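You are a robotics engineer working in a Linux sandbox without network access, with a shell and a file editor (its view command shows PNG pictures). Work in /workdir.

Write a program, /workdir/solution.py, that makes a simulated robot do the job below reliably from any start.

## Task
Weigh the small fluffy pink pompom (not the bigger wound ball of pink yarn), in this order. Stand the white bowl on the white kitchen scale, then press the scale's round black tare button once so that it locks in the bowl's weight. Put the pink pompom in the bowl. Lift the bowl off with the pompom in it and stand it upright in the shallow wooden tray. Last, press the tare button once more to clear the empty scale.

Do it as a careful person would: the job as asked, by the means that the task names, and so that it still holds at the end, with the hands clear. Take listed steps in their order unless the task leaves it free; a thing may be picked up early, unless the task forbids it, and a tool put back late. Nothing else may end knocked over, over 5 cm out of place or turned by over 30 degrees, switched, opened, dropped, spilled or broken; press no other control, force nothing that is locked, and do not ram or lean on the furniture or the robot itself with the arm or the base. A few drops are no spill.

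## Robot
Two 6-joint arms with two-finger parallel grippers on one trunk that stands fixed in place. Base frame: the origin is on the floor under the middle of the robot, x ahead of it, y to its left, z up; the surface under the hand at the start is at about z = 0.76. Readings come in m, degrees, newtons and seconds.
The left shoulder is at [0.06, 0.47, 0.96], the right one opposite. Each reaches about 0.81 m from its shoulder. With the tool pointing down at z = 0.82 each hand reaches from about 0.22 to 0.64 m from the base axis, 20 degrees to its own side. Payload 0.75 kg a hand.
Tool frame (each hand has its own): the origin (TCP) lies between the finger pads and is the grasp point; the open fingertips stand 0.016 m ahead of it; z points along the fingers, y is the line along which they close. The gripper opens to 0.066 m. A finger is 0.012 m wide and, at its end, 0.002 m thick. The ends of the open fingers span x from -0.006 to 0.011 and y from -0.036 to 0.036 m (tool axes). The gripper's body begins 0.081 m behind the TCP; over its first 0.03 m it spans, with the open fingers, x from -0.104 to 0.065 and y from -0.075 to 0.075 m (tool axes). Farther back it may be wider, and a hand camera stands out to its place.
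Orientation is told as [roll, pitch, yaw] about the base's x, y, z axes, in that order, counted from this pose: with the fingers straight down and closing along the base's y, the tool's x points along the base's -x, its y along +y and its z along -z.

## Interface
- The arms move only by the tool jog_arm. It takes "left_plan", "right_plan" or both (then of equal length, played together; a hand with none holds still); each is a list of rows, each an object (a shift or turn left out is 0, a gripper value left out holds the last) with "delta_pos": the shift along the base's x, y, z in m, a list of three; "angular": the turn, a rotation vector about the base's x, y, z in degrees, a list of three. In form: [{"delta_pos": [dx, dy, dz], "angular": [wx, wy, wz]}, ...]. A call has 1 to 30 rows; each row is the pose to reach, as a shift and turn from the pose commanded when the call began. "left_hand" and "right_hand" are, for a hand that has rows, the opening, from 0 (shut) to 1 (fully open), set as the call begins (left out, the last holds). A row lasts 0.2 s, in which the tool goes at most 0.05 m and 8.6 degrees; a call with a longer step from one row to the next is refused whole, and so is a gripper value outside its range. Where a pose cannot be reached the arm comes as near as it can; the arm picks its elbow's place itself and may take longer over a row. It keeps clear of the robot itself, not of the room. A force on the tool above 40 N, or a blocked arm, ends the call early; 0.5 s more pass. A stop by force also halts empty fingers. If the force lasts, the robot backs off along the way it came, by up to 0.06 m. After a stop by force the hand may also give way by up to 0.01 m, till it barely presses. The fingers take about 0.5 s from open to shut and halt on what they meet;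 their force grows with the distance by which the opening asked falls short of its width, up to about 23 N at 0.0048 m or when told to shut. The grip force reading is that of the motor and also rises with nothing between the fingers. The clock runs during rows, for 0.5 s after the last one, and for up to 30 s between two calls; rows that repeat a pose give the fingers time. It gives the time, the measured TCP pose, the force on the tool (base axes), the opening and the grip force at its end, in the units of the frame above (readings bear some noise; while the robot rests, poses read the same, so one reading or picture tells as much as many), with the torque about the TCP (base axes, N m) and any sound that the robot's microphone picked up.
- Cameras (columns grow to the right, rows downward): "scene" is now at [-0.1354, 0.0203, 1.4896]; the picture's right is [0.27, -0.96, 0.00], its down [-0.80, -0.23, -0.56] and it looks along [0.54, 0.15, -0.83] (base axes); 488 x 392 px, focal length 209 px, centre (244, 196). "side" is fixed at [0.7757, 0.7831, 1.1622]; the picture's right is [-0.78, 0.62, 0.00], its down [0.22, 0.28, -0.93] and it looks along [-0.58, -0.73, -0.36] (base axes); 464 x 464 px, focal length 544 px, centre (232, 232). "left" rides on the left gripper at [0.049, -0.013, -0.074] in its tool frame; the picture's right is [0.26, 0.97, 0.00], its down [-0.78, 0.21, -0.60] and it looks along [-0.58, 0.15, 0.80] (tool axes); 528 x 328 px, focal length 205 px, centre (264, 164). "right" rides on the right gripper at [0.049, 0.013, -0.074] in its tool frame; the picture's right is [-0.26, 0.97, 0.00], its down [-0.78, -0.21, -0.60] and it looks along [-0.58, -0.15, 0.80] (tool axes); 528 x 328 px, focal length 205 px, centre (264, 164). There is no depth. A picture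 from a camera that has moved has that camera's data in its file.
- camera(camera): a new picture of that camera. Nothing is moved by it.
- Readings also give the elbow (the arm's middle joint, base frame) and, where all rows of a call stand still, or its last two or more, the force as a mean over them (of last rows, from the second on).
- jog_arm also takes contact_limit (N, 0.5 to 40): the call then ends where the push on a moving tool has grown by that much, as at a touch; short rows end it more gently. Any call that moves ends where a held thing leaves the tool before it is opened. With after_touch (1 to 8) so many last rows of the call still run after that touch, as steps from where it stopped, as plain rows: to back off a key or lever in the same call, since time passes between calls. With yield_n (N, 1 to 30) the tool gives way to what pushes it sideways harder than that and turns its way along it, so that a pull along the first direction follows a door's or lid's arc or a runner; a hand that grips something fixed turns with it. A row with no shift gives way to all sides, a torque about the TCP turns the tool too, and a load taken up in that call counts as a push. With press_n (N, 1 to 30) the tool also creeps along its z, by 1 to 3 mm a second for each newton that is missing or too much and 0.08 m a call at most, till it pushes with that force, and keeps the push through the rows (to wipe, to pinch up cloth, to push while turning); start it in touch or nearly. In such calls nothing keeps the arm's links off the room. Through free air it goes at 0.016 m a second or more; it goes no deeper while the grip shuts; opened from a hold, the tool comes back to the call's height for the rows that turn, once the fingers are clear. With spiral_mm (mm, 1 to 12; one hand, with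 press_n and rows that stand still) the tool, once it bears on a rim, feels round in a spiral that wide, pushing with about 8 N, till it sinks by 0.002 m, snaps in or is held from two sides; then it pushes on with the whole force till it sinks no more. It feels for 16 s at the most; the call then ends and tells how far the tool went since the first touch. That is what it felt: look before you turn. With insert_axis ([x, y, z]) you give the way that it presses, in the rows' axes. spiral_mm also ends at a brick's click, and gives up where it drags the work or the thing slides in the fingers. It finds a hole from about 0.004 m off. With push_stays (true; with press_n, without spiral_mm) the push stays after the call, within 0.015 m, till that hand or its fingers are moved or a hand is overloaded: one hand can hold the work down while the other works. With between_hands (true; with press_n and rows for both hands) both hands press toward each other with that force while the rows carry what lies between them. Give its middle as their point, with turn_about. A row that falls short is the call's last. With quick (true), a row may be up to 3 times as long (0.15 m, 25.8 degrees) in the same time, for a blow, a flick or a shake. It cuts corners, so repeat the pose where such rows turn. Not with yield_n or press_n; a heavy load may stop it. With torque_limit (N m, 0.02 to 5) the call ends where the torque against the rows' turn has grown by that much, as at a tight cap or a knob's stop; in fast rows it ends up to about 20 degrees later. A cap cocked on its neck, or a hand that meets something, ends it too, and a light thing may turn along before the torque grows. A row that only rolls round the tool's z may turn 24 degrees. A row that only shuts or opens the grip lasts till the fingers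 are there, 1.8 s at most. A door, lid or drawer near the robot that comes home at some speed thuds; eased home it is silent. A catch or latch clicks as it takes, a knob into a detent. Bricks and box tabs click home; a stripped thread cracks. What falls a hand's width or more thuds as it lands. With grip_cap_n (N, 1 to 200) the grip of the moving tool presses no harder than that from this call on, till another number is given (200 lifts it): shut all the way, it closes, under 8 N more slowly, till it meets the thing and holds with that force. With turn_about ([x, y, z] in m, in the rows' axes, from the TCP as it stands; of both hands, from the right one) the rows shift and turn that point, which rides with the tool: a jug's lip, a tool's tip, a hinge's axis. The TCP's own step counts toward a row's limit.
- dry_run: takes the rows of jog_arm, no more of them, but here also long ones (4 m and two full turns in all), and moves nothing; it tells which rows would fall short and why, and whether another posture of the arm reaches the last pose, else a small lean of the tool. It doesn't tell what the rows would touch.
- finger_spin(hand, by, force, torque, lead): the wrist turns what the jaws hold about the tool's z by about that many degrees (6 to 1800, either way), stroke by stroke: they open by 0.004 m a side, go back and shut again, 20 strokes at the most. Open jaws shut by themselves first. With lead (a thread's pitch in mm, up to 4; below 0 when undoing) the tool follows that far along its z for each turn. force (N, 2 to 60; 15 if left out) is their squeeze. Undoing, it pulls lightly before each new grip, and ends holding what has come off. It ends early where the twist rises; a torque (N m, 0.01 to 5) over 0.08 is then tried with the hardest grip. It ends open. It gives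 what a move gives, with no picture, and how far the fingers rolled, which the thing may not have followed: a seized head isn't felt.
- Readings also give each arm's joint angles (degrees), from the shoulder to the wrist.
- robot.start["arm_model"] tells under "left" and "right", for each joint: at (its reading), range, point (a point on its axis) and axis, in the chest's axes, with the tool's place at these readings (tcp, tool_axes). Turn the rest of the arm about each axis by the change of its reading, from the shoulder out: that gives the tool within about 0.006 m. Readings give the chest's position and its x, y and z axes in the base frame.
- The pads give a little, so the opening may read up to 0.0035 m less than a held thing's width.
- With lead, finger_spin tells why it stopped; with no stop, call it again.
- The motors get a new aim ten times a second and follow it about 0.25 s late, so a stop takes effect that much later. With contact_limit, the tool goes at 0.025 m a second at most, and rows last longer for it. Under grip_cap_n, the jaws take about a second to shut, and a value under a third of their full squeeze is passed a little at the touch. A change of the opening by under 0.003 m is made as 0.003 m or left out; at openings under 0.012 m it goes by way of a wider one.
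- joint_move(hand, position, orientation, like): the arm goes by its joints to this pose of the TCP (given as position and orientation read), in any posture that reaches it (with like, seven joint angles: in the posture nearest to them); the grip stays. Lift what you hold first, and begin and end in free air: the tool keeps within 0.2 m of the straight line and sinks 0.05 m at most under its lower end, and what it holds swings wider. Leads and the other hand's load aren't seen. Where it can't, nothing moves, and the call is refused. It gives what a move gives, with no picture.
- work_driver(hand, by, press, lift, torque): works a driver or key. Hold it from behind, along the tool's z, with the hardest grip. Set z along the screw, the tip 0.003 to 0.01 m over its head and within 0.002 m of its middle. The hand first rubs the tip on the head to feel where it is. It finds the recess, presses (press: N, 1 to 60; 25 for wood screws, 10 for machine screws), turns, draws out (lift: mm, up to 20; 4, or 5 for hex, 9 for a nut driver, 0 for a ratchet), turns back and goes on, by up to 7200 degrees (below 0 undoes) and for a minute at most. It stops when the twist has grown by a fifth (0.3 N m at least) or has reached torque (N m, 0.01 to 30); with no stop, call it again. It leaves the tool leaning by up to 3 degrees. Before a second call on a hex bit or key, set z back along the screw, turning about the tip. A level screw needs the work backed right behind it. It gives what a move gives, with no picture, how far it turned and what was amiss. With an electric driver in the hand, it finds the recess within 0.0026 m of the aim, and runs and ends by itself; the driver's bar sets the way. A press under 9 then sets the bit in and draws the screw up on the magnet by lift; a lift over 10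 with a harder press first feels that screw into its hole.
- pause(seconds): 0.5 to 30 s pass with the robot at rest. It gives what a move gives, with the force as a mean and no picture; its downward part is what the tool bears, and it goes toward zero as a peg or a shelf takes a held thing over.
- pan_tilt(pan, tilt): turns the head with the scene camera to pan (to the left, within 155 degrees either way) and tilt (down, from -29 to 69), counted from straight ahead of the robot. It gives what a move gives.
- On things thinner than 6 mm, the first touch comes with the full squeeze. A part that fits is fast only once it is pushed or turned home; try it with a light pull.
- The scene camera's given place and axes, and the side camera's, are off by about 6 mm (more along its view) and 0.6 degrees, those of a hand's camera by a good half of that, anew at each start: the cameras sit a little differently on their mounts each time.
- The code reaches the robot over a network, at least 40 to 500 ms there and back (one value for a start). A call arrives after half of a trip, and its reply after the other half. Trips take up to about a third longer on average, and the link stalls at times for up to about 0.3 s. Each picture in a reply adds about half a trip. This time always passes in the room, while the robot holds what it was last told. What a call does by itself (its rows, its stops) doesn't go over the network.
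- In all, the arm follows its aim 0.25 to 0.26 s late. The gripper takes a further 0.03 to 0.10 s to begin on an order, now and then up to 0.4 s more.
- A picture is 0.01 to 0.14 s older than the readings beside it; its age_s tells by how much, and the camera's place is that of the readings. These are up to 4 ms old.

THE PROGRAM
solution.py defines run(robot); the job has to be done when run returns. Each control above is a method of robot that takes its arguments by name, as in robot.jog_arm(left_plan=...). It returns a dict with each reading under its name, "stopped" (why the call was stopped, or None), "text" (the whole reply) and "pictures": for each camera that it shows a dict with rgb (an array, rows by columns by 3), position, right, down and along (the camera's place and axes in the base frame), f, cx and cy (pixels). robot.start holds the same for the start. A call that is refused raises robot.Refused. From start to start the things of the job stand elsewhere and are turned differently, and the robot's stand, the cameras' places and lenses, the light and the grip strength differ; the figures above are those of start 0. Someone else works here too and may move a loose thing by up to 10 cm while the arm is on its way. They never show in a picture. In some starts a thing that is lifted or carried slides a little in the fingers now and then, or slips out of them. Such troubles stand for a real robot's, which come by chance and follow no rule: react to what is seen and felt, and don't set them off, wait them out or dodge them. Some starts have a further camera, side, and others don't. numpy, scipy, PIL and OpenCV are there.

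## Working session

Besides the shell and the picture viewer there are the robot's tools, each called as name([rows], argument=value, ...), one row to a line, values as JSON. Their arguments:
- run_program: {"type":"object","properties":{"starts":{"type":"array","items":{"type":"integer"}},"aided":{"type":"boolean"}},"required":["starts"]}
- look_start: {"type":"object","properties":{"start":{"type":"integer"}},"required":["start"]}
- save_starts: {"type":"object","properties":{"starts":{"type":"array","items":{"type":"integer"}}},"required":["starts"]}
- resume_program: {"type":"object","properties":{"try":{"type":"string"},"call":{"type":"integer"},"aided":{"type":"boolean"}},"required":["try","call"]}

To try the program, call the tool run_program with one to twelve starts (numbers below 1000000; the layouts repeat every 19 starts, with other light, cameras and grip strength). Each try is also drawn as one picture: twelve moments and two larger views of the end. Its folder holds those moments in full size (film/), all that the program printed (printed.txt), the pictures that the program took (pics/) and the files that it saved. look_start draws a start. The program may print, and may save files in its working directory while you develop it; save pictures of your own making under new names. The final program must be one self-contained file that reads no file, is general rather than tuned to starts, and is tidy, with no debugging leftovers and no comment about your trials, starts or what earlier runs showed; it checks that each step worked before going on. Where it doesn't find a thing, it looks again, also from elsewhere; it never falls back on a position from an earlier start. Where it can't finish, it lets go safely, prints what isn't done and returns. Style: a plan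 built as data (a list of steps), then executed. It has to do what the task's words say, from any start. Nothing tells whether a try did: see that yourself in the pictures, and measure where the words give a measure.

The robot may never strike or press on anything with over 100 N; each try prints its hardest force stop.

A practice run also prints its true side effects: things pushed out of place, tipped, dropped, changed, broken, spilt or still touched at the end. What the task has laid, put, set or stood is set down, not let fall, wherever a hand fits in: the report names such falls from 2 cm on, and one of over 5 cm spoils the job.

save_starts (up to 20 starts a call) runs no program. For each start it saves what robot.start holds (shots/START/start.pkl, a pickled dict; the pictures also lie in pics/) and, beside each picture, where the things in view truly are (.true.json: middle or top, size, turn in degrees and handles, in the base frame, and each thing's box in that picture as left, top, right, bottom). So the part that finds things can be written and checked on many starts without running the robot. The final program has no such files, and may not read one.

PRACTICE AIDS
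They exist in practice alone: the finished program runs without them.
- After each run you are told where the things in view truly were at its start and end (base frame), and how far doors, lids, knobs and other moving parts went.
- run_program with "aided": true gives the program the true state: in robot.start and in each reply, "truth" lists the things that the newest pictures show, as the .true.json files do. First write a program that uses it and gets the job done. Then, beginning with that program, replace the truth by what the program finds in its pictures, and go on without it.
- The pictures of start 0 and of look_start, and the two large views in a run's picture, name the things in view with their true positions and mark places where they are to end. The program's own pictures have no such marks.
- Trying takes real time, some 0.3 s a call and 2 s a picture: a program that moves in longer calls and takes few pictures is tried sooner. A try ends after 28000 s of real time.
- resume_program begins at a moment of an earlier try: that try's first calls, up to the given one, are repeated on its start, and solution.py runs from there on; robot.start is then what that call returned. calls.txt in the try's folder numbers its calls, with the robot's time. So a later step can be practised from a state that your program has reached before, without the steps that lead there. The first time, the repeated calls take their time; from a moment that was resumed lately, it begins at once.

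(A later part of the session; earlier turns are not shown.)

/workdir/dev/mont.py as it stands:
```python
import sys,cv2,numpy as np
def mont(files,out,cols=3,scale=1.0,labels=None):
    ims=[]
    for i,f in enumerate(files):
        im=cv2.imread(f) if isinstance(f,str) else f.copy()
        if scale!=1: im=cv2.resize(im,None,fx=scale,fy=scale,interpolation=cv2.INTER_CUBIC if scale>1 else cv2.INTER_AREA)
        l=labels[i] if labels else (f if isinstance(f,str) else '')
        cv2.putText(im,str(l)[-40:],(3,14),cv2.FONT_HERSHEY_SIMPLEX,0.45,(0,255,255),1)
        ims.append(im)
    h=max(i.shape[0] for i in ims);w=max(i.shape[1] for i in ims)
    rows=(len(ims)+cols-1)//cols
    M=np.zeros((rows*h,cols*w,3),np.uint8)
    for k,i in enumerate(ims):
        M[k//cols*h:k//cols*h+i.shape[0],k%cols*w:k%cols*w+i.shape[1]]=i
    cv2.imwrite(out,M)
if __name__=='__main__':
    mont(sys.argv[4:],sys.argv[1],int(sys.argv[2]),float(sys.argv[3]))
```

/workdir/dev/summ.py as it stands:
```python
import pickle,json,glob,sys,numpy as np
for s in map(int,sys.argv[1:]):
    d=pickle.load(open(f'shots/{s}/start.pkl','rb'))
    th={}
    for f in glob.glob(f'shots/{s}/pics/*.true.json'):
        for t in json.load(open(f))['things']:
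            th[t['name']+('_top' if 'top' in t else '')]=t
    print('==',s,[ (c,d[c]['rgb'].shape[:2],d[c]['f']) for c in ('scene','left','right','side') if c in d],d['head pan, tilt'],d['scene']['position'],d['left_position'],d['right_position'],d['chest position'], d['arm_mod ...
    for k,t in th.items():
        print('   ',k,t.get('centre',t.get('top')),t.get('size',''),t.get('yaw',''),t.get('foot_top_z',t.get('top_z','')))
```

```bash
cd /workdir; sed -i "s/(c,d\[c\]\['rgb'\].shape\[:2\],d\[c\]\['f'\]) for c in ('scene','left','right','side') if c in d/(c,p['rgb'].shape[:2],p['f']) for c,p in d['pictures'].items()/; s/d\['scene'\]/d['pictures']['scene']/" dev/summ.py; python3 dev/summ.py $(seq 0 18)
```

```text
== 0 [('scene', (392, 488), 209.0), ('right', (328, 528), 204.7), ('left', (328, 528), 204.7), ('side', (464, 464), 543.9)] [15.8, 56.0] [-0.1354  0.0203  1.4896] [0.2616, 0.1264, 1.074] [0.2743, -0.0945, 1.0652] [-0.0001, -0.0002, 0.96] [0.06, 0.47, 0.0]
    cereal bowl [0.302, -0.178, 0.794] [0.15, 0.148, 0.068] -94.0 [0.76, 0.828]
    kitchen scale pan_top [0.448, 0.05, 0.778] [0.146, 0.14] -90.0 
    kitchen scale tare button [0.344, -0.005, 0.779]   
    pompom [0.424, 0.197, 0.78]   0.8
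    bowl_top [0.302, -0.178, 0.768] [0.054, 0.054] -94.0 
    wooden tray_top [0.369, 0.368, 0.763] [0.244, 0.154] 101.0 
    kitchen scale [0.43, 0.05, 0.769] [0.17, 0.22, 0.018] -90.0 [0.76, 0.778]
    pompom tie [0.479, 0.197, 0.764]   0.776
    wooden tray [0.369, 0.368, 0.775] [0.26, 0.17, 0.03] 101.0 [0.76, 0.79]
== 1 [('scene', (392, 488), 193.7), ('right', (328, 528), 204.7), ('left', (328, 528), 204.7), ('side', (464, 464), 586.2)] [6.1, 46.7] [-0.1235  0.009   1.5024] [0.2995, 0.1891, 1.0838] [0.2698, -0.1056, 1.0727] [0.0, 0.0, 0.96] [0.06, 0.47, 0.0]
    cereal bowl [0.477, -0.179, 0.794] [0.15, 0.148, 0.068] -10.0 [0.76, 0.828]
    kitchen scale pan_top [0.448, 0.05, 0.778] [0.146, 0.14] -90.0 
    kitchen scale tare button [0.344, -0.005, 0.779]   
    pompom [0.424, 0.197, 0.78]   0.8
    bowl_top [0.477, -0.179, 0.768] [0.054, 0.054] -10.0 
    wooden tray_top [0.363, 0.422, 0.763] [0.244, 0.154] 172.0 
    kitchen scale [0.43, 0.05, 0.769] [0.17, 0.22, 0.018] -90.0 [0.76, 0.778]
    pompom tie [0.479, 0.197, 0.764]   0.776
    wooden tray [0.363, 0.422, 0.775] [0.26, 0.17, 0.03] 172.0 [0.76, 0.79]
    cream second upper arch [0.589, 0.26, 0.781]   
    cream second lower arch [0.589, 0.26, 0.772]   
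== 2 [('scene', (392, 488), 214.9), ('right', (328, 528), 204.7), ('left', (328, 528), 204.7), ('side', (464, 464), 613.1)] [3.4, 61.7] [-0.1396  0.004   1.4825] [0.342, 0.0921, 1.0138] [0.2624, -0.1224, 1.0845] [-0.0001, -0.0, 0.9599] [0.06, 0.47, 0.0]
    cereal bowl [0.385, -0.282, 0.794] [0.15, 0.148, 0.068] 103.0 [0.76, 0.828]
    kitchen scale pan_top [0.448, 0.0, 0.778] [0.146, 0.14] -90.0 
    kitchen scale tare button [0.344, -0.055, 0.779]   
    pompom [0.659, 0.148, 0.786]   0.816
    bowl_top [0.385, -0.282, 0.768] [0.054, 0.054] 103.0 
    wooden tray_top [0.343, 0.344, 0.763] [0.244, 0.154] -84.0 
    kitchen scale [0.43, 0.0, 0.769] [0.17, 0.22, 0.018] -90.0 [0.76, 0.778]
    pompom tie [0.479, 0.147, 0.764]   0.776
    wooden tray [0.343, 0.344, 0.775] [0.26, 0.17, 0.03] -84.0 [0.76, 0.79]
    cream second upper arch [0.589, 0.21, 0.781]   
    cream second lower arch [0.589, 0.21, 0.772]   
    pompom hanging loop [0.675, 0.099, 0.765]   0.779
    pompom maker half [0.672, 0.214, 0.785] [0.096, 0.048, 0.016] 1.0 [0.777, 0.793]
    pompom maker [0.672, 0.214, 0.768] [0.096, 0.048, 0.016] 1.0 [0.76, 0.776]
== 3 [('scene', (392, 488), 234.1), ('right', (328, 528), 204.7), ('left', (328, 528), 204.7), ('side', (464, 464), 546.7)] [1.3, 60.6] [-0.1382  0.0017  1.4837] [0.3238, 0.1431, 1.0612] [0.3716, -0.1911, 1.0142] [0.0, 0.0001, 0.9601] [0.06, 0.47, 0.0]
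    cereal bowl [0.45, -0.245, 0.794] [0.15, 0.148, 0.068] 177.0 [0.76, 0.828]
    kitchen scale pan_top [0.448, 0.0, 0.778] [0.146, 0.14] -90.0 
    kitchen scale tare button [0.344, -0.055, 0.779]   
    pompom [0.659, 0.148, 0.786]   0.816
    bowl_top [0.45, -0.245, 0.768] [0.054, 0.054] 177.0 
    wooden tray_top [0.434, 0.323, 0.763] [0.244, 0.154] 155.0 
    kitchen scale [0.43, 0.0, 0.769] [0.17, 0.22, 0.018] -90.0 [0.76, 0.778]
    pompom tie [0.479, 0.147, 0.764]   0.776
    wooden tray [0.434, 0.323, 0.775] [0.26, 0.17, 0.03] 155.0 [0.76, 0.79]
    index card [0.525, -0.405, 0.761] [0.127, 0.076, 0.002] -87.0 [0.76, 0.762]
    loose yarn [0.657, -0.271, 0.773]   0.844
    cream second upper arch [0.589, 0.21, 0.781]   
    cream second lower arch [0.589, 0.21, 0.772]   
    rubber stamp [0.63, -0.445, 0.798] [0.06, 0.028, 0.076] -84.0 [0.76, 0.836]
    pompom maker half [0.672, 0.214, 0.785] [0.096, 0.048, 0.016] 1.0 [0.777, 0.793]
== 4 [('scene', (392, 488), 208.9), ('right', (328, 528), 204.7), ('left', (328, 528), 204.7), ('side', (464, 464), 585.3)] [12.8, 65.9] [-0.1466  0.0138  1.4778] [0.3715, 0.193, 1.0142] [0.3486, -0.0628, 1.013] [-0.0001, -0.0001, 0.9598] [0.06, 0.47, 0.0]
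    cereal bowl [0.389, -0.167, 0.794] [0.15, 0.148, 0.068] 104.0 [0.76, 0.828]
    kitchen scale pan_top [0.448, 0.05, 0.778] [0.146, 0.14] -90.0 
    kitchen scale tare button [0.344, -0.005, 0.779]   
    pompom [0.659, 0.198, 0.786]   0.816
    bowl_top [0.389, -0.167, 0.768] [0.054, 0.054] 104.0 
    wooden tray_top [0.39, 0.425, 0.763] [0.244, 0.154] 75.0 
    pompom tie [0.479, 0.197, 0.764]   0.776
    kitchen scale [0.43, 0.05, 0.769] [0.17, 0.22, 0.018] -90.0 [0.76, 0.778]
    cream second upper arch [0.589, 0.26, 0.781]   
    cream second lower arch [0.589, 0.26, 0.772]   
    wooden tray [0.39, 0.425, 0.775] [0.26, 0.17, 0.03] 75.0 [0.76, 0.79]
    pompom maker half [0.672, 0.264, 0.785] [0.096, 0.048, 0.016] 1.0 [0.777, 0.793]
    pompom hanging loop [0.675, 0.149, 0.765]   0.779
    pompom maker [0.672, 0.264, 0.768] [0.096, 0.048, 0.016] 1.0 [0.76, 0.776]
    loose yarn [0.657, -0.221, 0.773]   0.844
== 5 [('scene', (392, 488), 224.4), ('right', (328, 528), 204.7), ('left', (328, 528), 204.7), ('side', (464, 464), 505.7)] [1.3, 63.0] [-0.1413  0.0015  1.4809] [0.3367, 0.1109, 1.0139] [0.3122, -0.1671, 1.0587] [-0.0001, -0.0, 0.9601] [0.06, 0.47, 0.0]
    cereal bowl [0.311, -0.22, 0.794] [0.15, 0.148, 0.068] 98.0 [0.76, 0.828]
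    kitchen scale pan_top [0.448, 0.0, 0.778] [0.146, 0.14] -90.0 
    kitchen scale tare button [0.344, -0.055, 0.779]   
    pompom [0.659, 0.148, 0.786]   0.816
    bowl_top [0.311, -0.22, 0.768] [0.054, 0.054] 98.0 
    wooden tray_top [0.343, 0.36, 0.763] [0.244, 0.154] 162.0 
    kitchen scale [0.43, 0.0, 0.769] [0.17, 0.22, 0.018] -90.0 [0.76, 0.778]
    pompom tie [0.479, 0.147, 0.764]   0.776
    wooden tray [0.343, 0.36, 0.775] [0.26, 0.17, 0.03] 162.0 [0.76, 0.79]
    cream second upper arch [0.589, 0.21, 0.781]   
    cream second lower arch [0.589, 0.21, 0.772]   
    pompom maker half [0.672, 0.214, 0.785] [0.096, 0.048, 0.016] 1.0 [0.777, 0.793]
    pompom hanging loop [0.675, 0.099, 0.765]   0.779
    index card [0.525, -0.405, 0.761] [0.127, 0.076, 0.002] -87.0 [0.76, 0.762]
    pompom maker [0.672, 0.214, 0.768] [0.096, 0.048, 0.016] 1.0 [0.76, 0.776]
== 6 [('scene', (392, 488), 225.3), ('right', (328, 528), 204.7), ('left', (328, 528), 204.7), ('side', (464, 464), 430.3)] [0.1, 47.7] [-1.2400e-01  2.0000e-04  1.5008e+00] [0.3288, 0.1319, 1.0377] [0.3267, -0.1349, 1.0141] [-0.0001, 0.0001, 0.9602] [0.06, 0.47, 0.0]
    cereal bowl [0.448, -0.243, 0.794] [0.15, 0.148, 0.068] 16.0 [0.76, 0.828]
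    kitchen scale pan_top [0.448, 0.0, 0.778] [0.146, 0.14] -90.0 
    kitchen scale tare button [0.344, -0.055, 0.779]   
    pompom [0.659, 0.148, 0.786]   0.816
    bowl_top [0.448, -0.243, 0.768] [0.054, 0.054] 16.0 
    wooden tray_top [0.37, 0.325, 0.763] [0.244, 0.154] 160.0 
    kitchen scale [0.43, 0.0, 0.769] [0.17, 0.22, 0.018] -90.0 [0.76, 0.778]
    pompom tie [0.479, 0.147, 0.764]   0.776
    wooden tray [0.37, 0.325, 0.775] [0.26, 0.17, 0.03] 160.0 [0.76, 0.79]
    cream second upper arch [0.589, 0.21, 0.781]   
    cream second lower arch [0.589, 0.21, 0.772]   
    index card [0.525, -0.405, 0.761] [0.127, 0.076, 0.002] -87.0 [0.76, 0.762]
    loose yarn [0.657, -0.271, 0.773]   0.844
    pompom maker half [0.672, 0.214, 0.785] [0.096, 0.048, 0.016] 1.0 [0.777, 0.793]
    pompom hanging loop [0.675, 0.099, 0.765]   0.779
== 7 [('scene', (392, 488), 241.3), ('right', (328, 528), 204.7), ('left', (328, 528), 204.7), ('side', (464, 464), 451.3)] [-0.2, 58.3] [-1.3530e-01 -3.0000e-04  1.4866e+00] [0.2718, 0.1028, 1.0912] [0.322, -0.1467, 1.0644] [0.0001, -0.0001, 0.9601] [0.06, 0.47, 0.0]
    cereal bowl [0.361, -0.224, 0.794] [0.15, 0.148, 0.068] 12.0 [0.76, 0.828]
    kitchen scale pan_top [0.448, 0.0, 0.778] [0.146, 0.14] -90.0 
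    kitchen scale tare button [0.344, -0.055, 0.779]   
    pompom [0.424, 0.147, 0.78]   0.8
    bowl_top [0.361, -0.224, 0.768] [0.054, 0.054] 12.0 
    wooden tray_top [0.358, 0.328, 0.763] [0.244, 0.154] -162.0 
    kitchen scale [0.43, 0.0, 0.769] [0.17, 0.22, 0.018] -90.0 [0.76, 0.778]
    pompom tie [0.479, 0.147, 0.764]   0.776
    wooden tray [0.358, 0.328, 0.775] [0.26, 0.17, 0.03] -162.0 [0.76, 0.79]
    index card [0.525, -0.405, 0.761] [0.127, 0.076, 0.002] -87.0 [0.76, 0.762]
== 8 [('scene', (392, 488), 197.9), ('right', (328, 528), 204.7), ('left', (328, 528), 204.7), ('side', (464, 464), 534.5)] [-4.0, 54.6] [-0.1313 -0.0052  1.4913] [0.3446, 0.084, 1.0368] [0.3508, -0.2269, 1.0757] [0.0, -0.0, 0.9601] [0.06, 0.47, 0.0]
    cereal bowl [0.345, -0.308, 0.794] [0.15, 0.148, 0.068] -34.0 [0.76, 0.828]
    kitchen scale pan_top [0.448, 0.0, 0.778] [0.146, 0.14] -90.0 
    kitchen scale tare button [0.344, -0.055, 0.779]   
    pompom [0.659, 0.148, 0.786]   0.816
    bowl_top [0.345, -0.308, 0.768] [0.054, 0.054] -34.0 
    wooden tray_top [0.381, 0.36, 0.763] [0.244, 0.154] -71.0 
    kitchen scale [0.43, 0.0, 0.769] [0.17, 0.22, 0.018] -90.0 [0.76, 0.778]
    pompom tie [0.479, 0.147, 0.764]   0.776
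    cream second upper arch [0.589, 0.21, 0.781]   
    cream second lower arch [0.589, 0.21, 0.772]   
    wooden tray [0.381, 0.36, 0.775] [0.26, 0.17, 0.03] -71.0 [0.76, 0.79]
    index card [0.525, -0.405, 0.761] [0.127, 0.076, 0.002] -87.0 [0.76, 0.762]
    pompom maker half [0.672, 0.214, 0.785] [0.096, 0.048, 0.016] 1.0 [0.777, 0.793]
    pompom hanging loop [0.675, 0.099, 0.765]   0.779
    loose yarn [0.657, -0.271, 0.773]   0.844
== 9 [('scene', (392, 488), 208.5), ('right', (328, 528), 204.7), ('left', (328, 528), 204.7), ('side', (464, 464), 494.1)] [-7.7, 64.4] [-0.1436 -0.0086  1.4793] [0.2779, 0.0829, 1.0693] [0.3861, -0.2538, 1.0139] [-0.0002, -0.0, 0.9601] [0.06, 0.47, 0.0]
    cereal bowl [0.303, -0.265, 0.794] [0.15, 0.148, 0.068] 167.0 [0.76, 0.828]
    kitchen scale pan_top [0.448, 0.0, 0.778] [0.146, 0.14] -90.0 
    kitchen scale tare button [0.344, -0.055, 0.779]   
    pompom [0.424, 0.147, 0.78]   0.8
    bowl_top [0.303, -0.265, 0.768] [0.054, 0.054] 167.0 
    wooden tray_top [0.309, 0.255, 0.763] [0.244, 0.154] -92.0 
    index card [0.525, -0.405, 0.761] [0.127, 0.076, 0.002] -87.0 [0.76, 0.762]
    kitchen scale [0.43, 0.0, 0.769] [0.17, 0.22, 0.018] -90.0 [0.76, 0.778]
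    wooden tray [0.309, 0.255, 0.775] [0.26, 0.17, 0.03] -92.0 [0.76, 0.79]
    loose yarn [0.657, -0.271, 0.773]   0.844
    pompom tie [0.479, 0.147, 0.764]   0.776
    rubber stamp [0.63, -0.445, 0.798] [0.06, 0.028, 0.076] -84.0 [0.76, 0.836]
    ink pad [0.565, -0.55, 0.768] [0.11, 0.144, 0.016] -90.0 [0.76, 0.776]
    yarn winder spindle [0.725, -0.435, 0.83]   
    cream second upper arch [0.589, 0.21, 0.781]   
    cream second lower arch [0.589, 0.21, 0.772]   
== 10 [('scene', (392, 488), 215.1), ('right', (328, 528), 204.7), ('left', (328, 528), 204.7), ('side', (464, 464), 480.0)] [11.0, 55.5] [-0.1336  0.0143  1.4902] [0.3215, 0.1491, 1.0136] [0.3297, -0.1293, 1.0552] [0.0, 0.0, 0.9602] [0.06, 0.47, 0.0]
    cereal bowl [0.39, -0.26, 0.794] [0.15, 0.148, 0.068] -72.0 [0.76, 0.828]
    kitchen scale pan_top [0.448, 0.0, 0.778] [0.146, 0.14] -90.0 
    kitchen scale tare button [0.344, -0.055, 0.779]   
    pompom [0.659, 0.148, 0.786]   0.816
    bowl_top [0.39, -0.26, 0.768] [0.054, 0.054] -72.0 
    wooden tray_top [0.32, 0.337, 0.763] [0.244, 0.154] 95.0 
    pompom tie [0.479, 0.147, 0.764]   0.776
    kitchen scale [0.43, 0.0, 0.769] [0.17, 0.22, 0.018] -90.0 [0.76, 0.778]
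    wooden tray [0.32, 0.337, 0.775] [0.26, 0.17, 0.03] 95.0 [0.76, 0.79]
    cream second upper arch [0.589, 0.21, 0.781]   
    cream second lower arch [0.589, 0.21, 0.772]   
    pompom maker half [0.672, 0.214, 0.785] [0.096, 0.048, 0.016] 1.0 [0.777, 0.793]
    pompom hanging loop [0.675, 0.099, 0.765]   0.779
    pompom maker [0.672, 0.214, 0.768] [0.096, 0.048, 0.016] 1.0 [0.76, 0.776]
    index card [0.525, -0.405, 0.761] [0.127, 0.076, 0.002] -87.0 [0.76, 0.762]
== 11 [('scene', (392, 488), 246.9), ('right', (328, 528), 204.7), ('left', (328, 528), 204.7), ('side', (464, 464), 615.4)] [3.8, 45.1] [-0.1218  0.0057  1.5047] [0.3346, 0.1162, 1.0139] [0.3118, -0.1682, 1.0719] [0.0001, 0.0, 0.96] [0.06, 0.47, 0.0]
    cereal bowl [0.443, -0.231, 0.794] [0.15, 0.148, 0.068] -17.0 [0.76, 0.828]
    kitchen scale pan_top [0.448, 0.0, 0.778] [0.146, 0.14] -90.0 
    kitchen scale tare button [0.344, -0.055, 0.779]   
    pompom [0.659, 0.148, 0.786]   0.816
    bowl_top [0.443, -0.231, 0.768] [0.054, 0.054] -17.0 
    wooden tray_top [0.398, 0.32, 0.763] [0.244, 0.154] 166.0 
    kitchen scale [0.43, 0.0, 0.769] [0.17, 0.22, 0.018] -90.0 [0.76, 0.778]
    pompom tie [0.479, 0.147, 0.764]   0.776
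    wooden tray [0.398, 0.32, 0.775] [0.26, 0.17, 0.03] 166.0 [0.76, 0.79]
    cream second upper arch [0.589, 0.21, 0.781]   
    cream second lower arch [0.589, 0.21, 0.772]   
    pompom maker half [0.672, 0.214, 0.785] [0.096, 0.048, 0.016] 1.0 [0.777, 0.793]
    pompom hanging loop [0.675, 0.099, 0.765]   0.779
    pompom maker [0.672, 0.214, 0.768] [0.096, 0.048, 0.016] 1.0 [0.76, 0.776]
    index card [0.525, -0.405, 0.761] [0.127, 0.076, 0.002] -87.0 [0.76, 0.762]
== 12 [('scene', (392, 488), 188.2), ('right', (328, 528), 204.7), ('left', (328, 528), 204.7), ('side', (464, 464), 581.7)] [5.2, 59.3] [-0.1369  0.0064  1.4853] [0.3709, 0.1934, 1.014] [0.3218, -0.1473, 1.0141] [-0.0, -0.0001, 0.9599] [0.06, 0.47, 0.0]
    cereal bowl [0.437, -0.184, 0.794] [0.15, 0.148, 0.068] 90.0 [0.76, 0.828]
    kitchen scale pan_top [0.448, 0.0, 0.778] [0.146, 0.14] -90.0 
    kitchen scale tare button [0.344, -0.055, 0.779]   
    pompom [0.659, 0.148, 0.786]   0.816
    bowl_top [0.437, -0.184, 0.768] [0.054, 0.054] 90.0 
    wooden tray_top [0.329, 0.423, 0.763] [0.244, 0.154] 116.0 
    pompom tie [0.479, 0.147, 0.764]   0.776
    kitchen scale [0.43, 0.0, 0.769] [0.17, 0.22, 0.018] -90.0 [0.76, 0.778]
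    cream second upper arch [0.589, 0.21, 0.781]   
    cream second lower arch [0.589, 0.21, 0.772]   
    wooden tray [0.329, 0.423, 0.775] [0.26, 0.17, 0.03] 116.0 [0.76, 0.79]
    pompom maker half [0.672, 0.214, 0.785] [0.096, 0.048, 0.016] 1.0 [0.777, 0.793]
    pompom maker [0.672, 0.214, 0.768] [0.096, 0.048, 0.016] 1.0 [0.76, 0.776]
    pompom hanging loop [0.675, 0.099, 0.765]   0.779
    index card [0.525, -0.405, 0.761] [0.127, 0.076, 0.002] -87.0 [0.76, 0.762]
== 13 [('scene', (392, 488), 207.9), ('right', (328, 528), 204.7), ('left', (328, 528), 204.7), ('side', (464, 464), 401.8)] [16.6, 64.7] [-0.146   0.0182  1.479 ] [0.2945, 0.1976, 1.1311] [0.3454, -0.0779, 1.0131] [0.0001, -0.0001, 0.9599] [0.06, 0.47, 0.0]
    cereal bowl [0.355, -0.185, 0.794] [0.15, 0.148, 0.068] -10.0 [0.76, 0.828]
    kitchen scale pan_top [0.448, 0.05, 0.778] [0.146, 0.14] -90.0 
    kitchen scale tare button [0.344, -0.005, 0.779]   
    pompom [0.424, 0.197, 0.78]   0.8
    bowl_top [0.355, -0.185, 0.768] [0.054, 0.054] -10.0 
    wooden tray_top [0.354, 0.441, 0.763] [0.244, 0.154] 129.0 
    kitchen scale [0.43, 0.05, 0.769] [0.17, 0.22, 0.018] -90.0 [0.76, 0.778]
    pompom tie [0.479, 0.197, 0.764]   0.776
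    index card [0.525, -0.355, 0.761] [0.127, 0.076, 0.002] -87.0 [0.76, 0.762]
    loose yarn [0.657, -0.221, 0.773]   0.844
    wooden tray [0.354, 0.441, 0.775] [0.26, 0.17, 0.03] 129.0 [0.76, 0.79]
== 14 [('scene', (392, 488), 184.8), ('right', (328, 528), 204.7), ('left', (328, 528), 204.7), ('side', (464, 464), 595.1)] [-0.4, 61.7] [-1.3950e-01 -5.0000e-04  1.4825e+00] [0.3436, 0.0861, 1.0133] [0.3598, -0.2127, 1.0657] [0.0, -0.0, 0.9599] [0.06, 0.47, 0.0]
    cereal bowl [0.383, -0.323, 0.794] [0.15, 0.148, 0.068] -91.0 [0.76, 0.828]
    kitchen scale pan_top [0.448, 0.0, 0.778] [0.146, 0.14] -90.0 
    kitchen scale tare button [0.344, -0.055, 0.779]   
    pompom [0.659, 0.148, 0.786]   0.816
    bowl_top [0.383, -0.323, 0.768] [0.054, 0.054] -91.0 
    wooden tray_top [0.322, 0.384, 0.763] [0.244, 0.154] -89.0 
    kitchen scale [0.43, 0.0, 0.769] [0.17, 0.22, 0.018] -90.0 [0.76, 0.778]
    pompom tie [0.479, 0.147, 0.764]   0.776
    cream second upper arch [0.589, 0.21, 0.781]   
    cream second lower arch [0.589, 0.21, 0.772]   
    wooden tray [0.322, 0.384, 0.775] [0.26, 0.17, 0.03] -89.0 [0.76, 0.79]
    index card [0.525, -0.405, 0.761] [0.127, 0.076, 0.002] -87.0 [0.76, 0.762]
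    pompom hanging loop [0.675, 0.099, 0.765]   0.779
    pompom maker half [0.672, 0.214, 0.785] [0.096, 0.048, 0.016] 1.0 [0.777, 0.793]
    loose yarn [0.657, -0.271, 0.773]   0.844
== 15 [('scene', (392, 488), 187.9), ('right', (328, 528), 204.7), ('left', (328, 528), 204.7), ('side', (464, 464), 528.0)] [3.5, 55.7] [-0.1325  0.0045  1.4899] [0.2643, 0.1208, 1.0745] [0.3236, -0.142, 1.0142] [0.0001, 0.0001, 0.9599] [0.06, 0.47, 0.0]
    cereal bowl [0.365, -0.218, 0.794] [0.15, 0.148, 0.068] 17.0 [0.76, 0.828]
    kitchen scale pan_top [0.448, 0.0, 0.778] [0.146, 0.14] -90.0 
    kitchen scale tare button [0.344, -0.055, 0.779]   
    pompom [0.424, 0.147, 0.78]   0.8
    bowl_top [0.365, -0.218, 0.768] [0.054, 0.054] 17.0 
    wooden tray_top [0.329, 0.376, 0.763] [0.244, 0.154] -3.0 
    kitchen scale [0.43, 0.0, 0.769] [0.17, 0.22, 0.018] -90.0 [0.76, 0.778]
    pompom tie [0.479, 0.147, 0.764]   0.776
    wooden tray [0.329, 0.376, 0.775] [0.26, 0.17, 0.03] -3.0 [0.76, 0.79]
    index card [0.525, -0.405, 0.761] [0.127, 0.076, 0.002] -87.0 [0.76, 0.762]
    loose yarn [0.657, -0.271, 0.773]   0.844
    cream second upper arch [0.589, 0.21, 0.781]   
    cream second lower arch [0.589, 0.21, 0.772]   
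== 16 [('scene', (392, 488), 229.6), ('right', (328, 528), 204.7), ('left', (328, 528), 204.7), ('side', (464, 464), 637.4)] [0.6, 50.1] [-1.2630e-01  9.0000e-04  1.4975e+00] [0.2779, 0.0841, 1.0828] [0.3265, -0.1373, 1.0138] [-0.0001, -0.0001, 0.96] [0.06, 0.47, 0.0]
    cereal bowl [0.345, -0.24, 0.794] [0.15, 0.148, 0.068] 60.0 [0.76, 0.828]
    kitchen scale pan_top [0.448, 0.0, 0.778] [0.146, 0.14] -90.0 
    kitchen scale tare button [0.344, -0.055, 0.779]   
    pompom [0.424, 0.147, 0.78]   0.8
    bowl_top [0.345, -0.24, 0.768] [0.054, 0.054] 60.0 
    wooden tray_top [0.295, 0.258, 0.763] [0.244, 0.154] -80.0 
    kitchen scale [0.43, 0.0, 0.769] [0.17, 0.22, 0.018] -90.0 [0.76, 0.778]
    wooden tray [0.295, 0.258, 0.775] [0.26, 0.17, 0.03] -80.0 [0.76, 0.79]
    pompom tie [0.479, 0.147, 0.764]   0.776
    index card [0.525, -0.405, 0.761] [0.127, 0.076, 0.002] -87.0 [0.76, 0.762]
    loose yarn [0.657, -0.271, 0.773]   0.844
== 17 [('scene', (392, 488), 199.0), ('right', (328, 528), 204.7), ('left', (328, 528), 204.7), ('side', (464, 464), 612.0)] [9.7, 47.3] [-0.1249  0.014   1.5015] [0.3305, 0.1285, 1.0521] [0.3729, -0.1889, 1.0135] [-0.0001, -0.0, 0.9599] [0.06, 0.47, 0.0]
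    cereal bowl [0.371, -0.209, 0.794] [0.15, 0.148, 0.068] 13.0 [0.76, 0.828]
    kitchen scale pan_top [0.448, 0.0, 0.778] [0.146, 0.14] -90.0 
    kitchen scale tare button [0.344, -0.055, 0.779]   
    pompom [0.659, 0.148, 0.786]   0.816
    bowl_top [0.371, -0.209, 0.768] [0.054, 0.054] 13.0 
    wooden tray_top [0.311, 0.34, 0.763] [0.244, 0.154] -83.0 
    kitchen scale [0.43, 0.0, 0.769] [0.17, 0.22, 0.018] -90.0 [0.76, 0.778]
    pompom tie [0.479, 0.147, 0.764]   0.776
    wooden tray [0.311, 0.34, 0.775] [0.26, 0.17, 0.03] -83.0 [0.76, 0.79]
    index card [0.525, -0.405, 0.761] [0.127, 0.076, 0.002] -87.0 [0.76, 0.762]
    loose yarn [0.657, -0.271, 0.773]   0.844
    cream second upper arch [0.589, 0.21, 0.781]   
    cream second lower arch [0.589, 0.21, 0.772]   
    rubber stamp [0.63, -0.445, 0.798] [0.06, 0.028, 0.076] -84.0 [0.76, 0.836]
    pompom maker half [0.672, 0.214, 0.785] [0.096, 0.048, 0.016] 1.0 [0.777, 0.793]
== 18 [('scene', (392, 488), 193.2), ('right', (328, 528), 204.7), ('left', (328, 528), 204.7), ('side', (464, 464), 477.8)] [19.5, 47.4] [-0.1285  0.0279  1.5013] [0.3411, 0.2433, 1.1004] [0.3474, -0.0674, 1.0122] [-0.0002, -0.0001, 0.9601] [0.06, 0.47, 0.0]
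    cereal bowl [0.37, -0.181, 0.794] [0.15, 0.148, 0.068] 170.0 [0.76, 0.828]
    kitchen scale pan_top [0.448, 0.05, 0.778] [0.146, 0.14] -90.0 
    kitchen scale tare button [0.344, -0.005, 0.779]   
    pompom [0.659, 0.198, 0.786]   0.816
    bowl_top [0.37, -0.181, 0.768] [0.054, 0.054] 170.0 
    wooden tray_top [0.327, 0.44, 0.763] [0.244, 0.154] -68.0 
    kitchen scale [0.43, 0.05, 0.769] [0.17, 0.22, 0.018] -90.0 [0.76, 0.778]
    pompom tie [0.479, 0.197, 0.764]   0.776
    wooden tray [0.327, 0.44, 0.775] [0.26, 0.17, 0.03] -68.0 [0.76, 0.79]
    cream second upper arch [0.589, 0.26, 0.781]   
    cream second lower arch [0.589, 0.26, 0.772]   
    loose yarn [0.657, -0.221, 0.773]   0.844
    index card [0.525, -0.355, 0.761] [0.127, 0.076, 0.002] -87.0 [0.76, 0.762]
```

View /workdir/dev/m1.png

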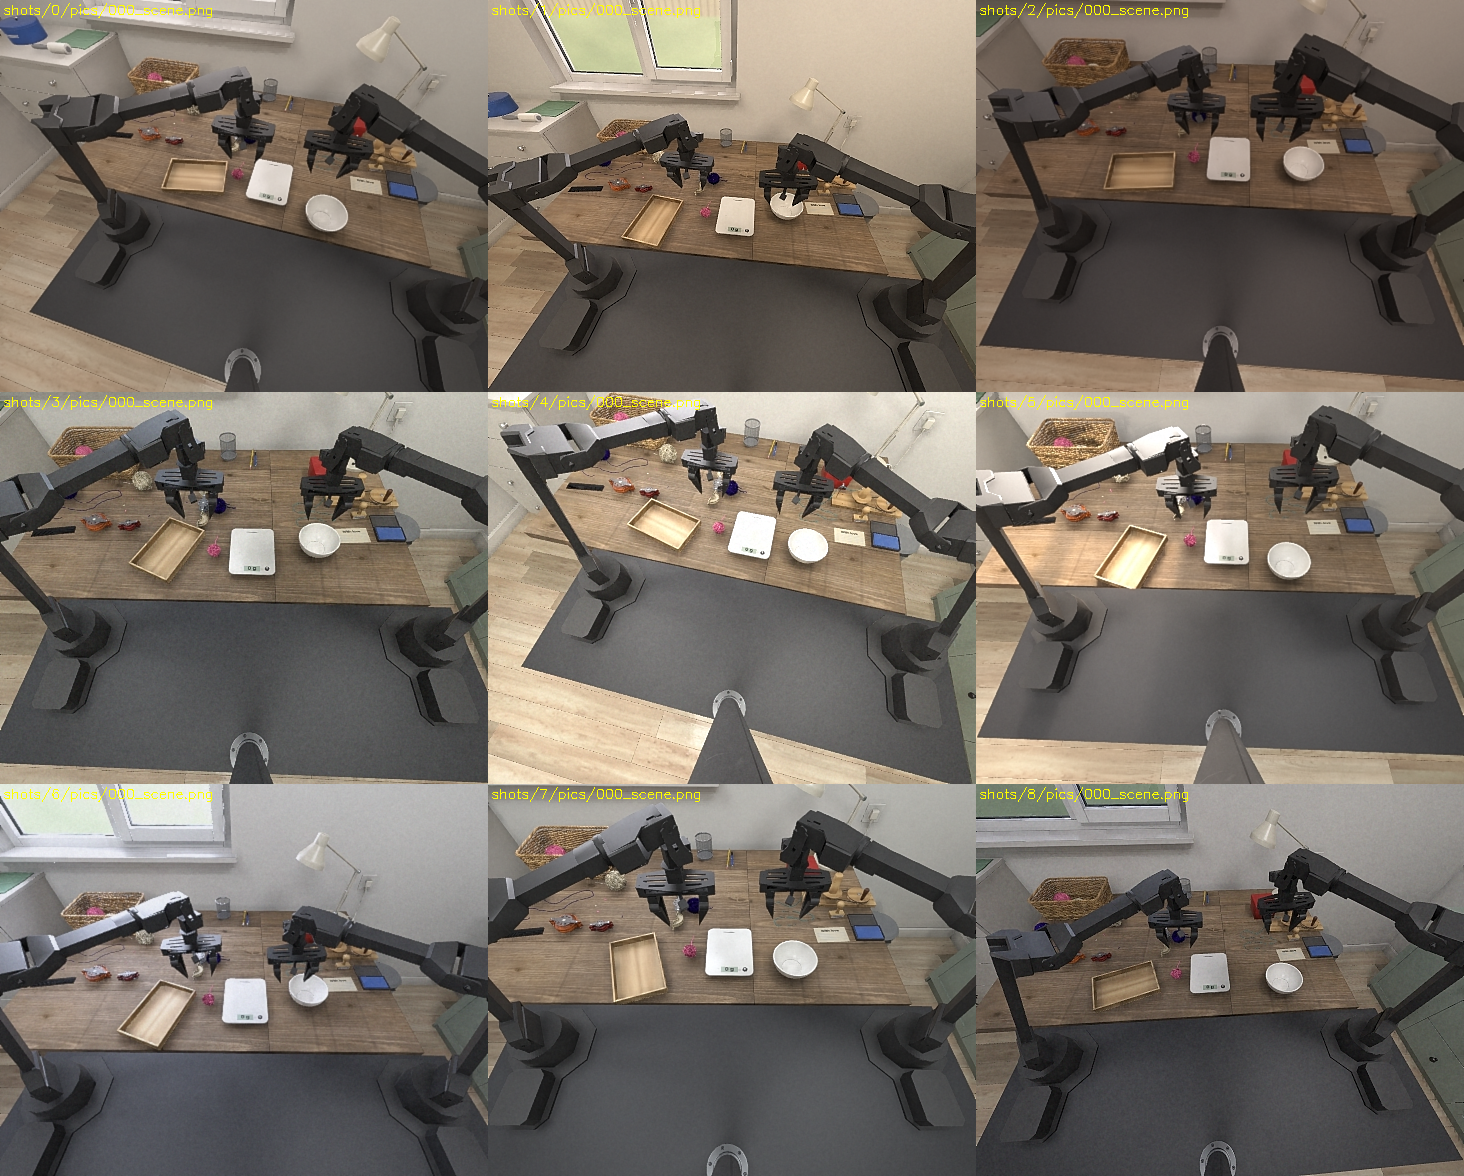

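View /workdir/dev/m2.png

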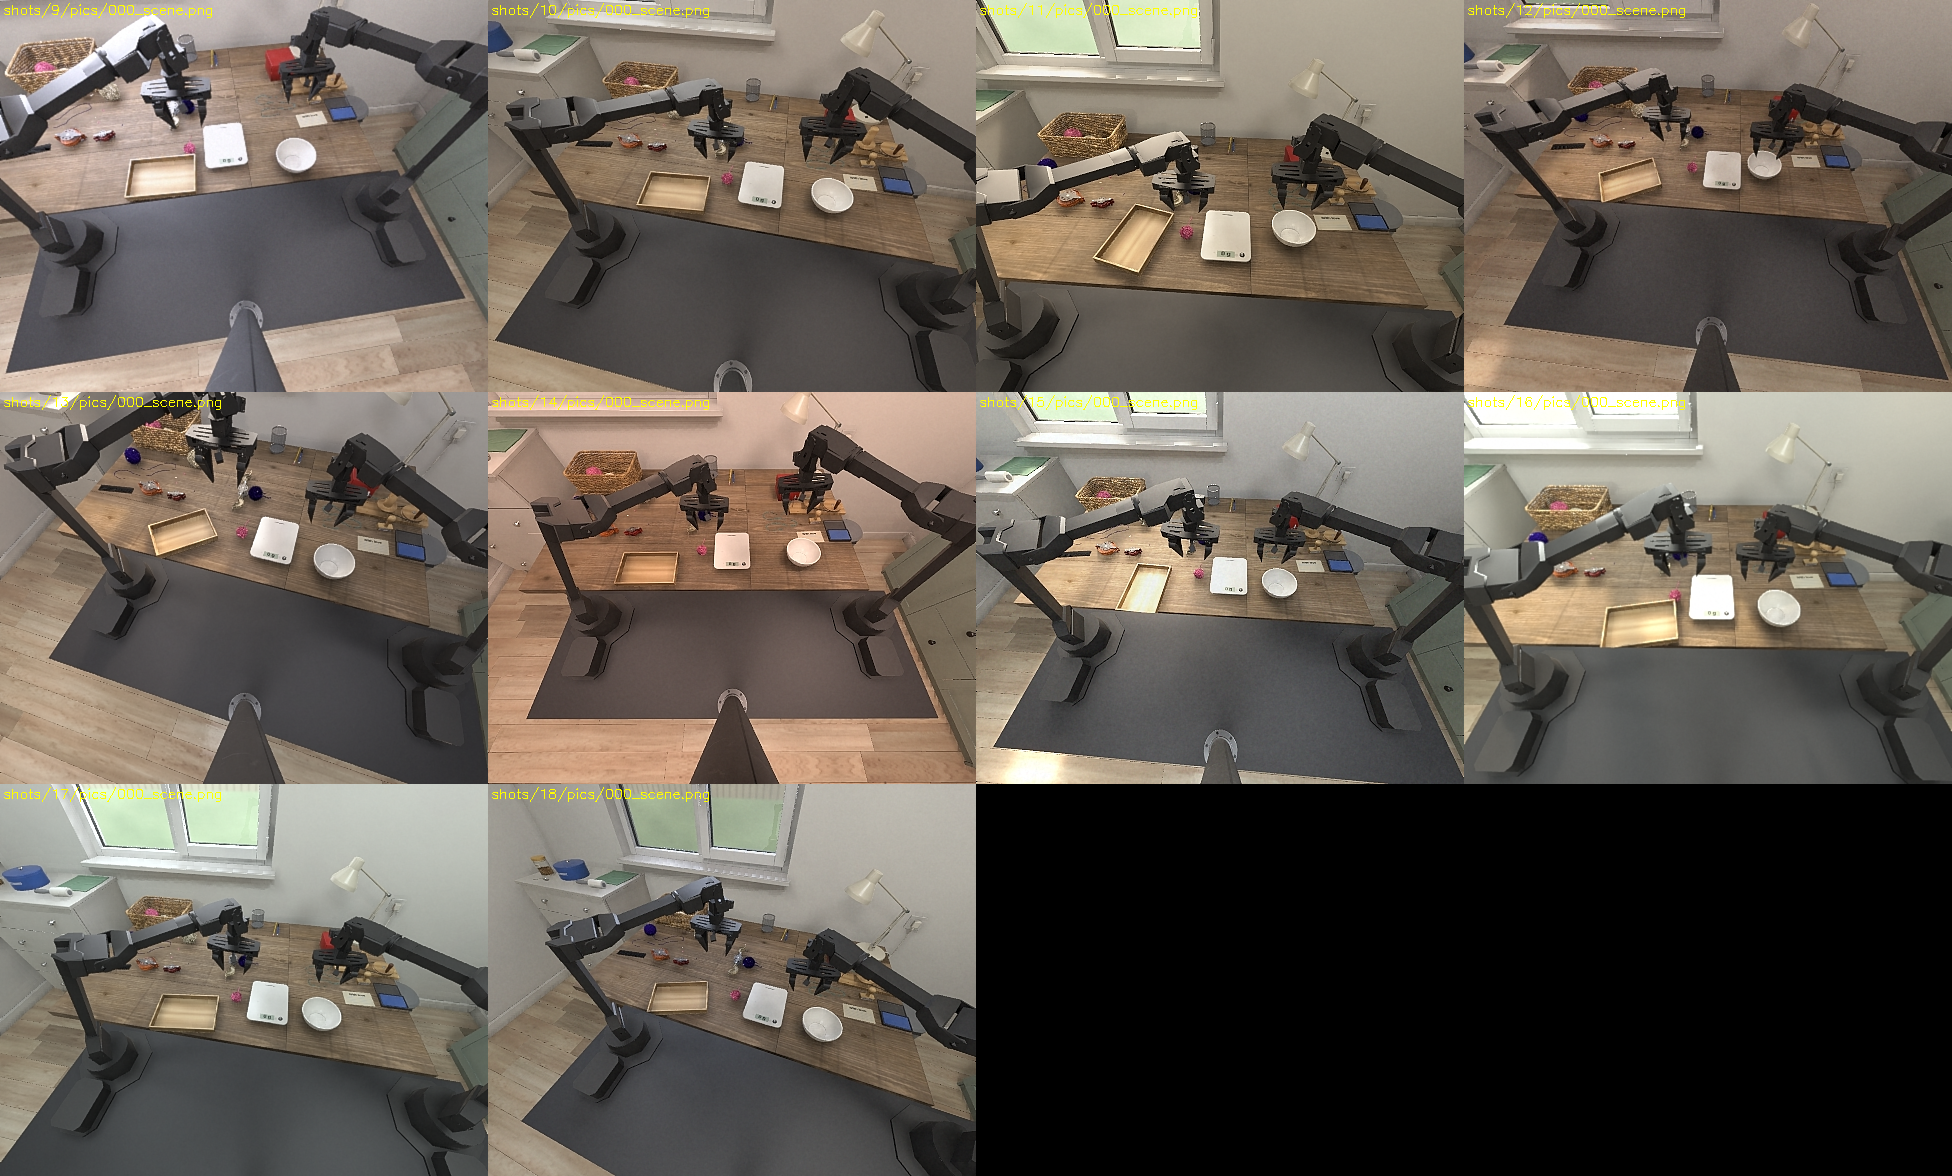

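```bash
cd /workdir; python3 dev/mont.py dev/m1.png 3 1 $(for i in 0 1 2 3 4 5; do echo shots/$i/pics/000_left.png; done) $(for i in 0 1 2 3 4 5; do echo shots/$i/pics/000_right.png; done); python3 dev/mont.py dev/m2.png 4 1 $(for i in 0 1 2 3 4 5 6 7 8 9 10 11; do echo shots/$i/pics/000_side.png; done)
```

```text
(no output)
```

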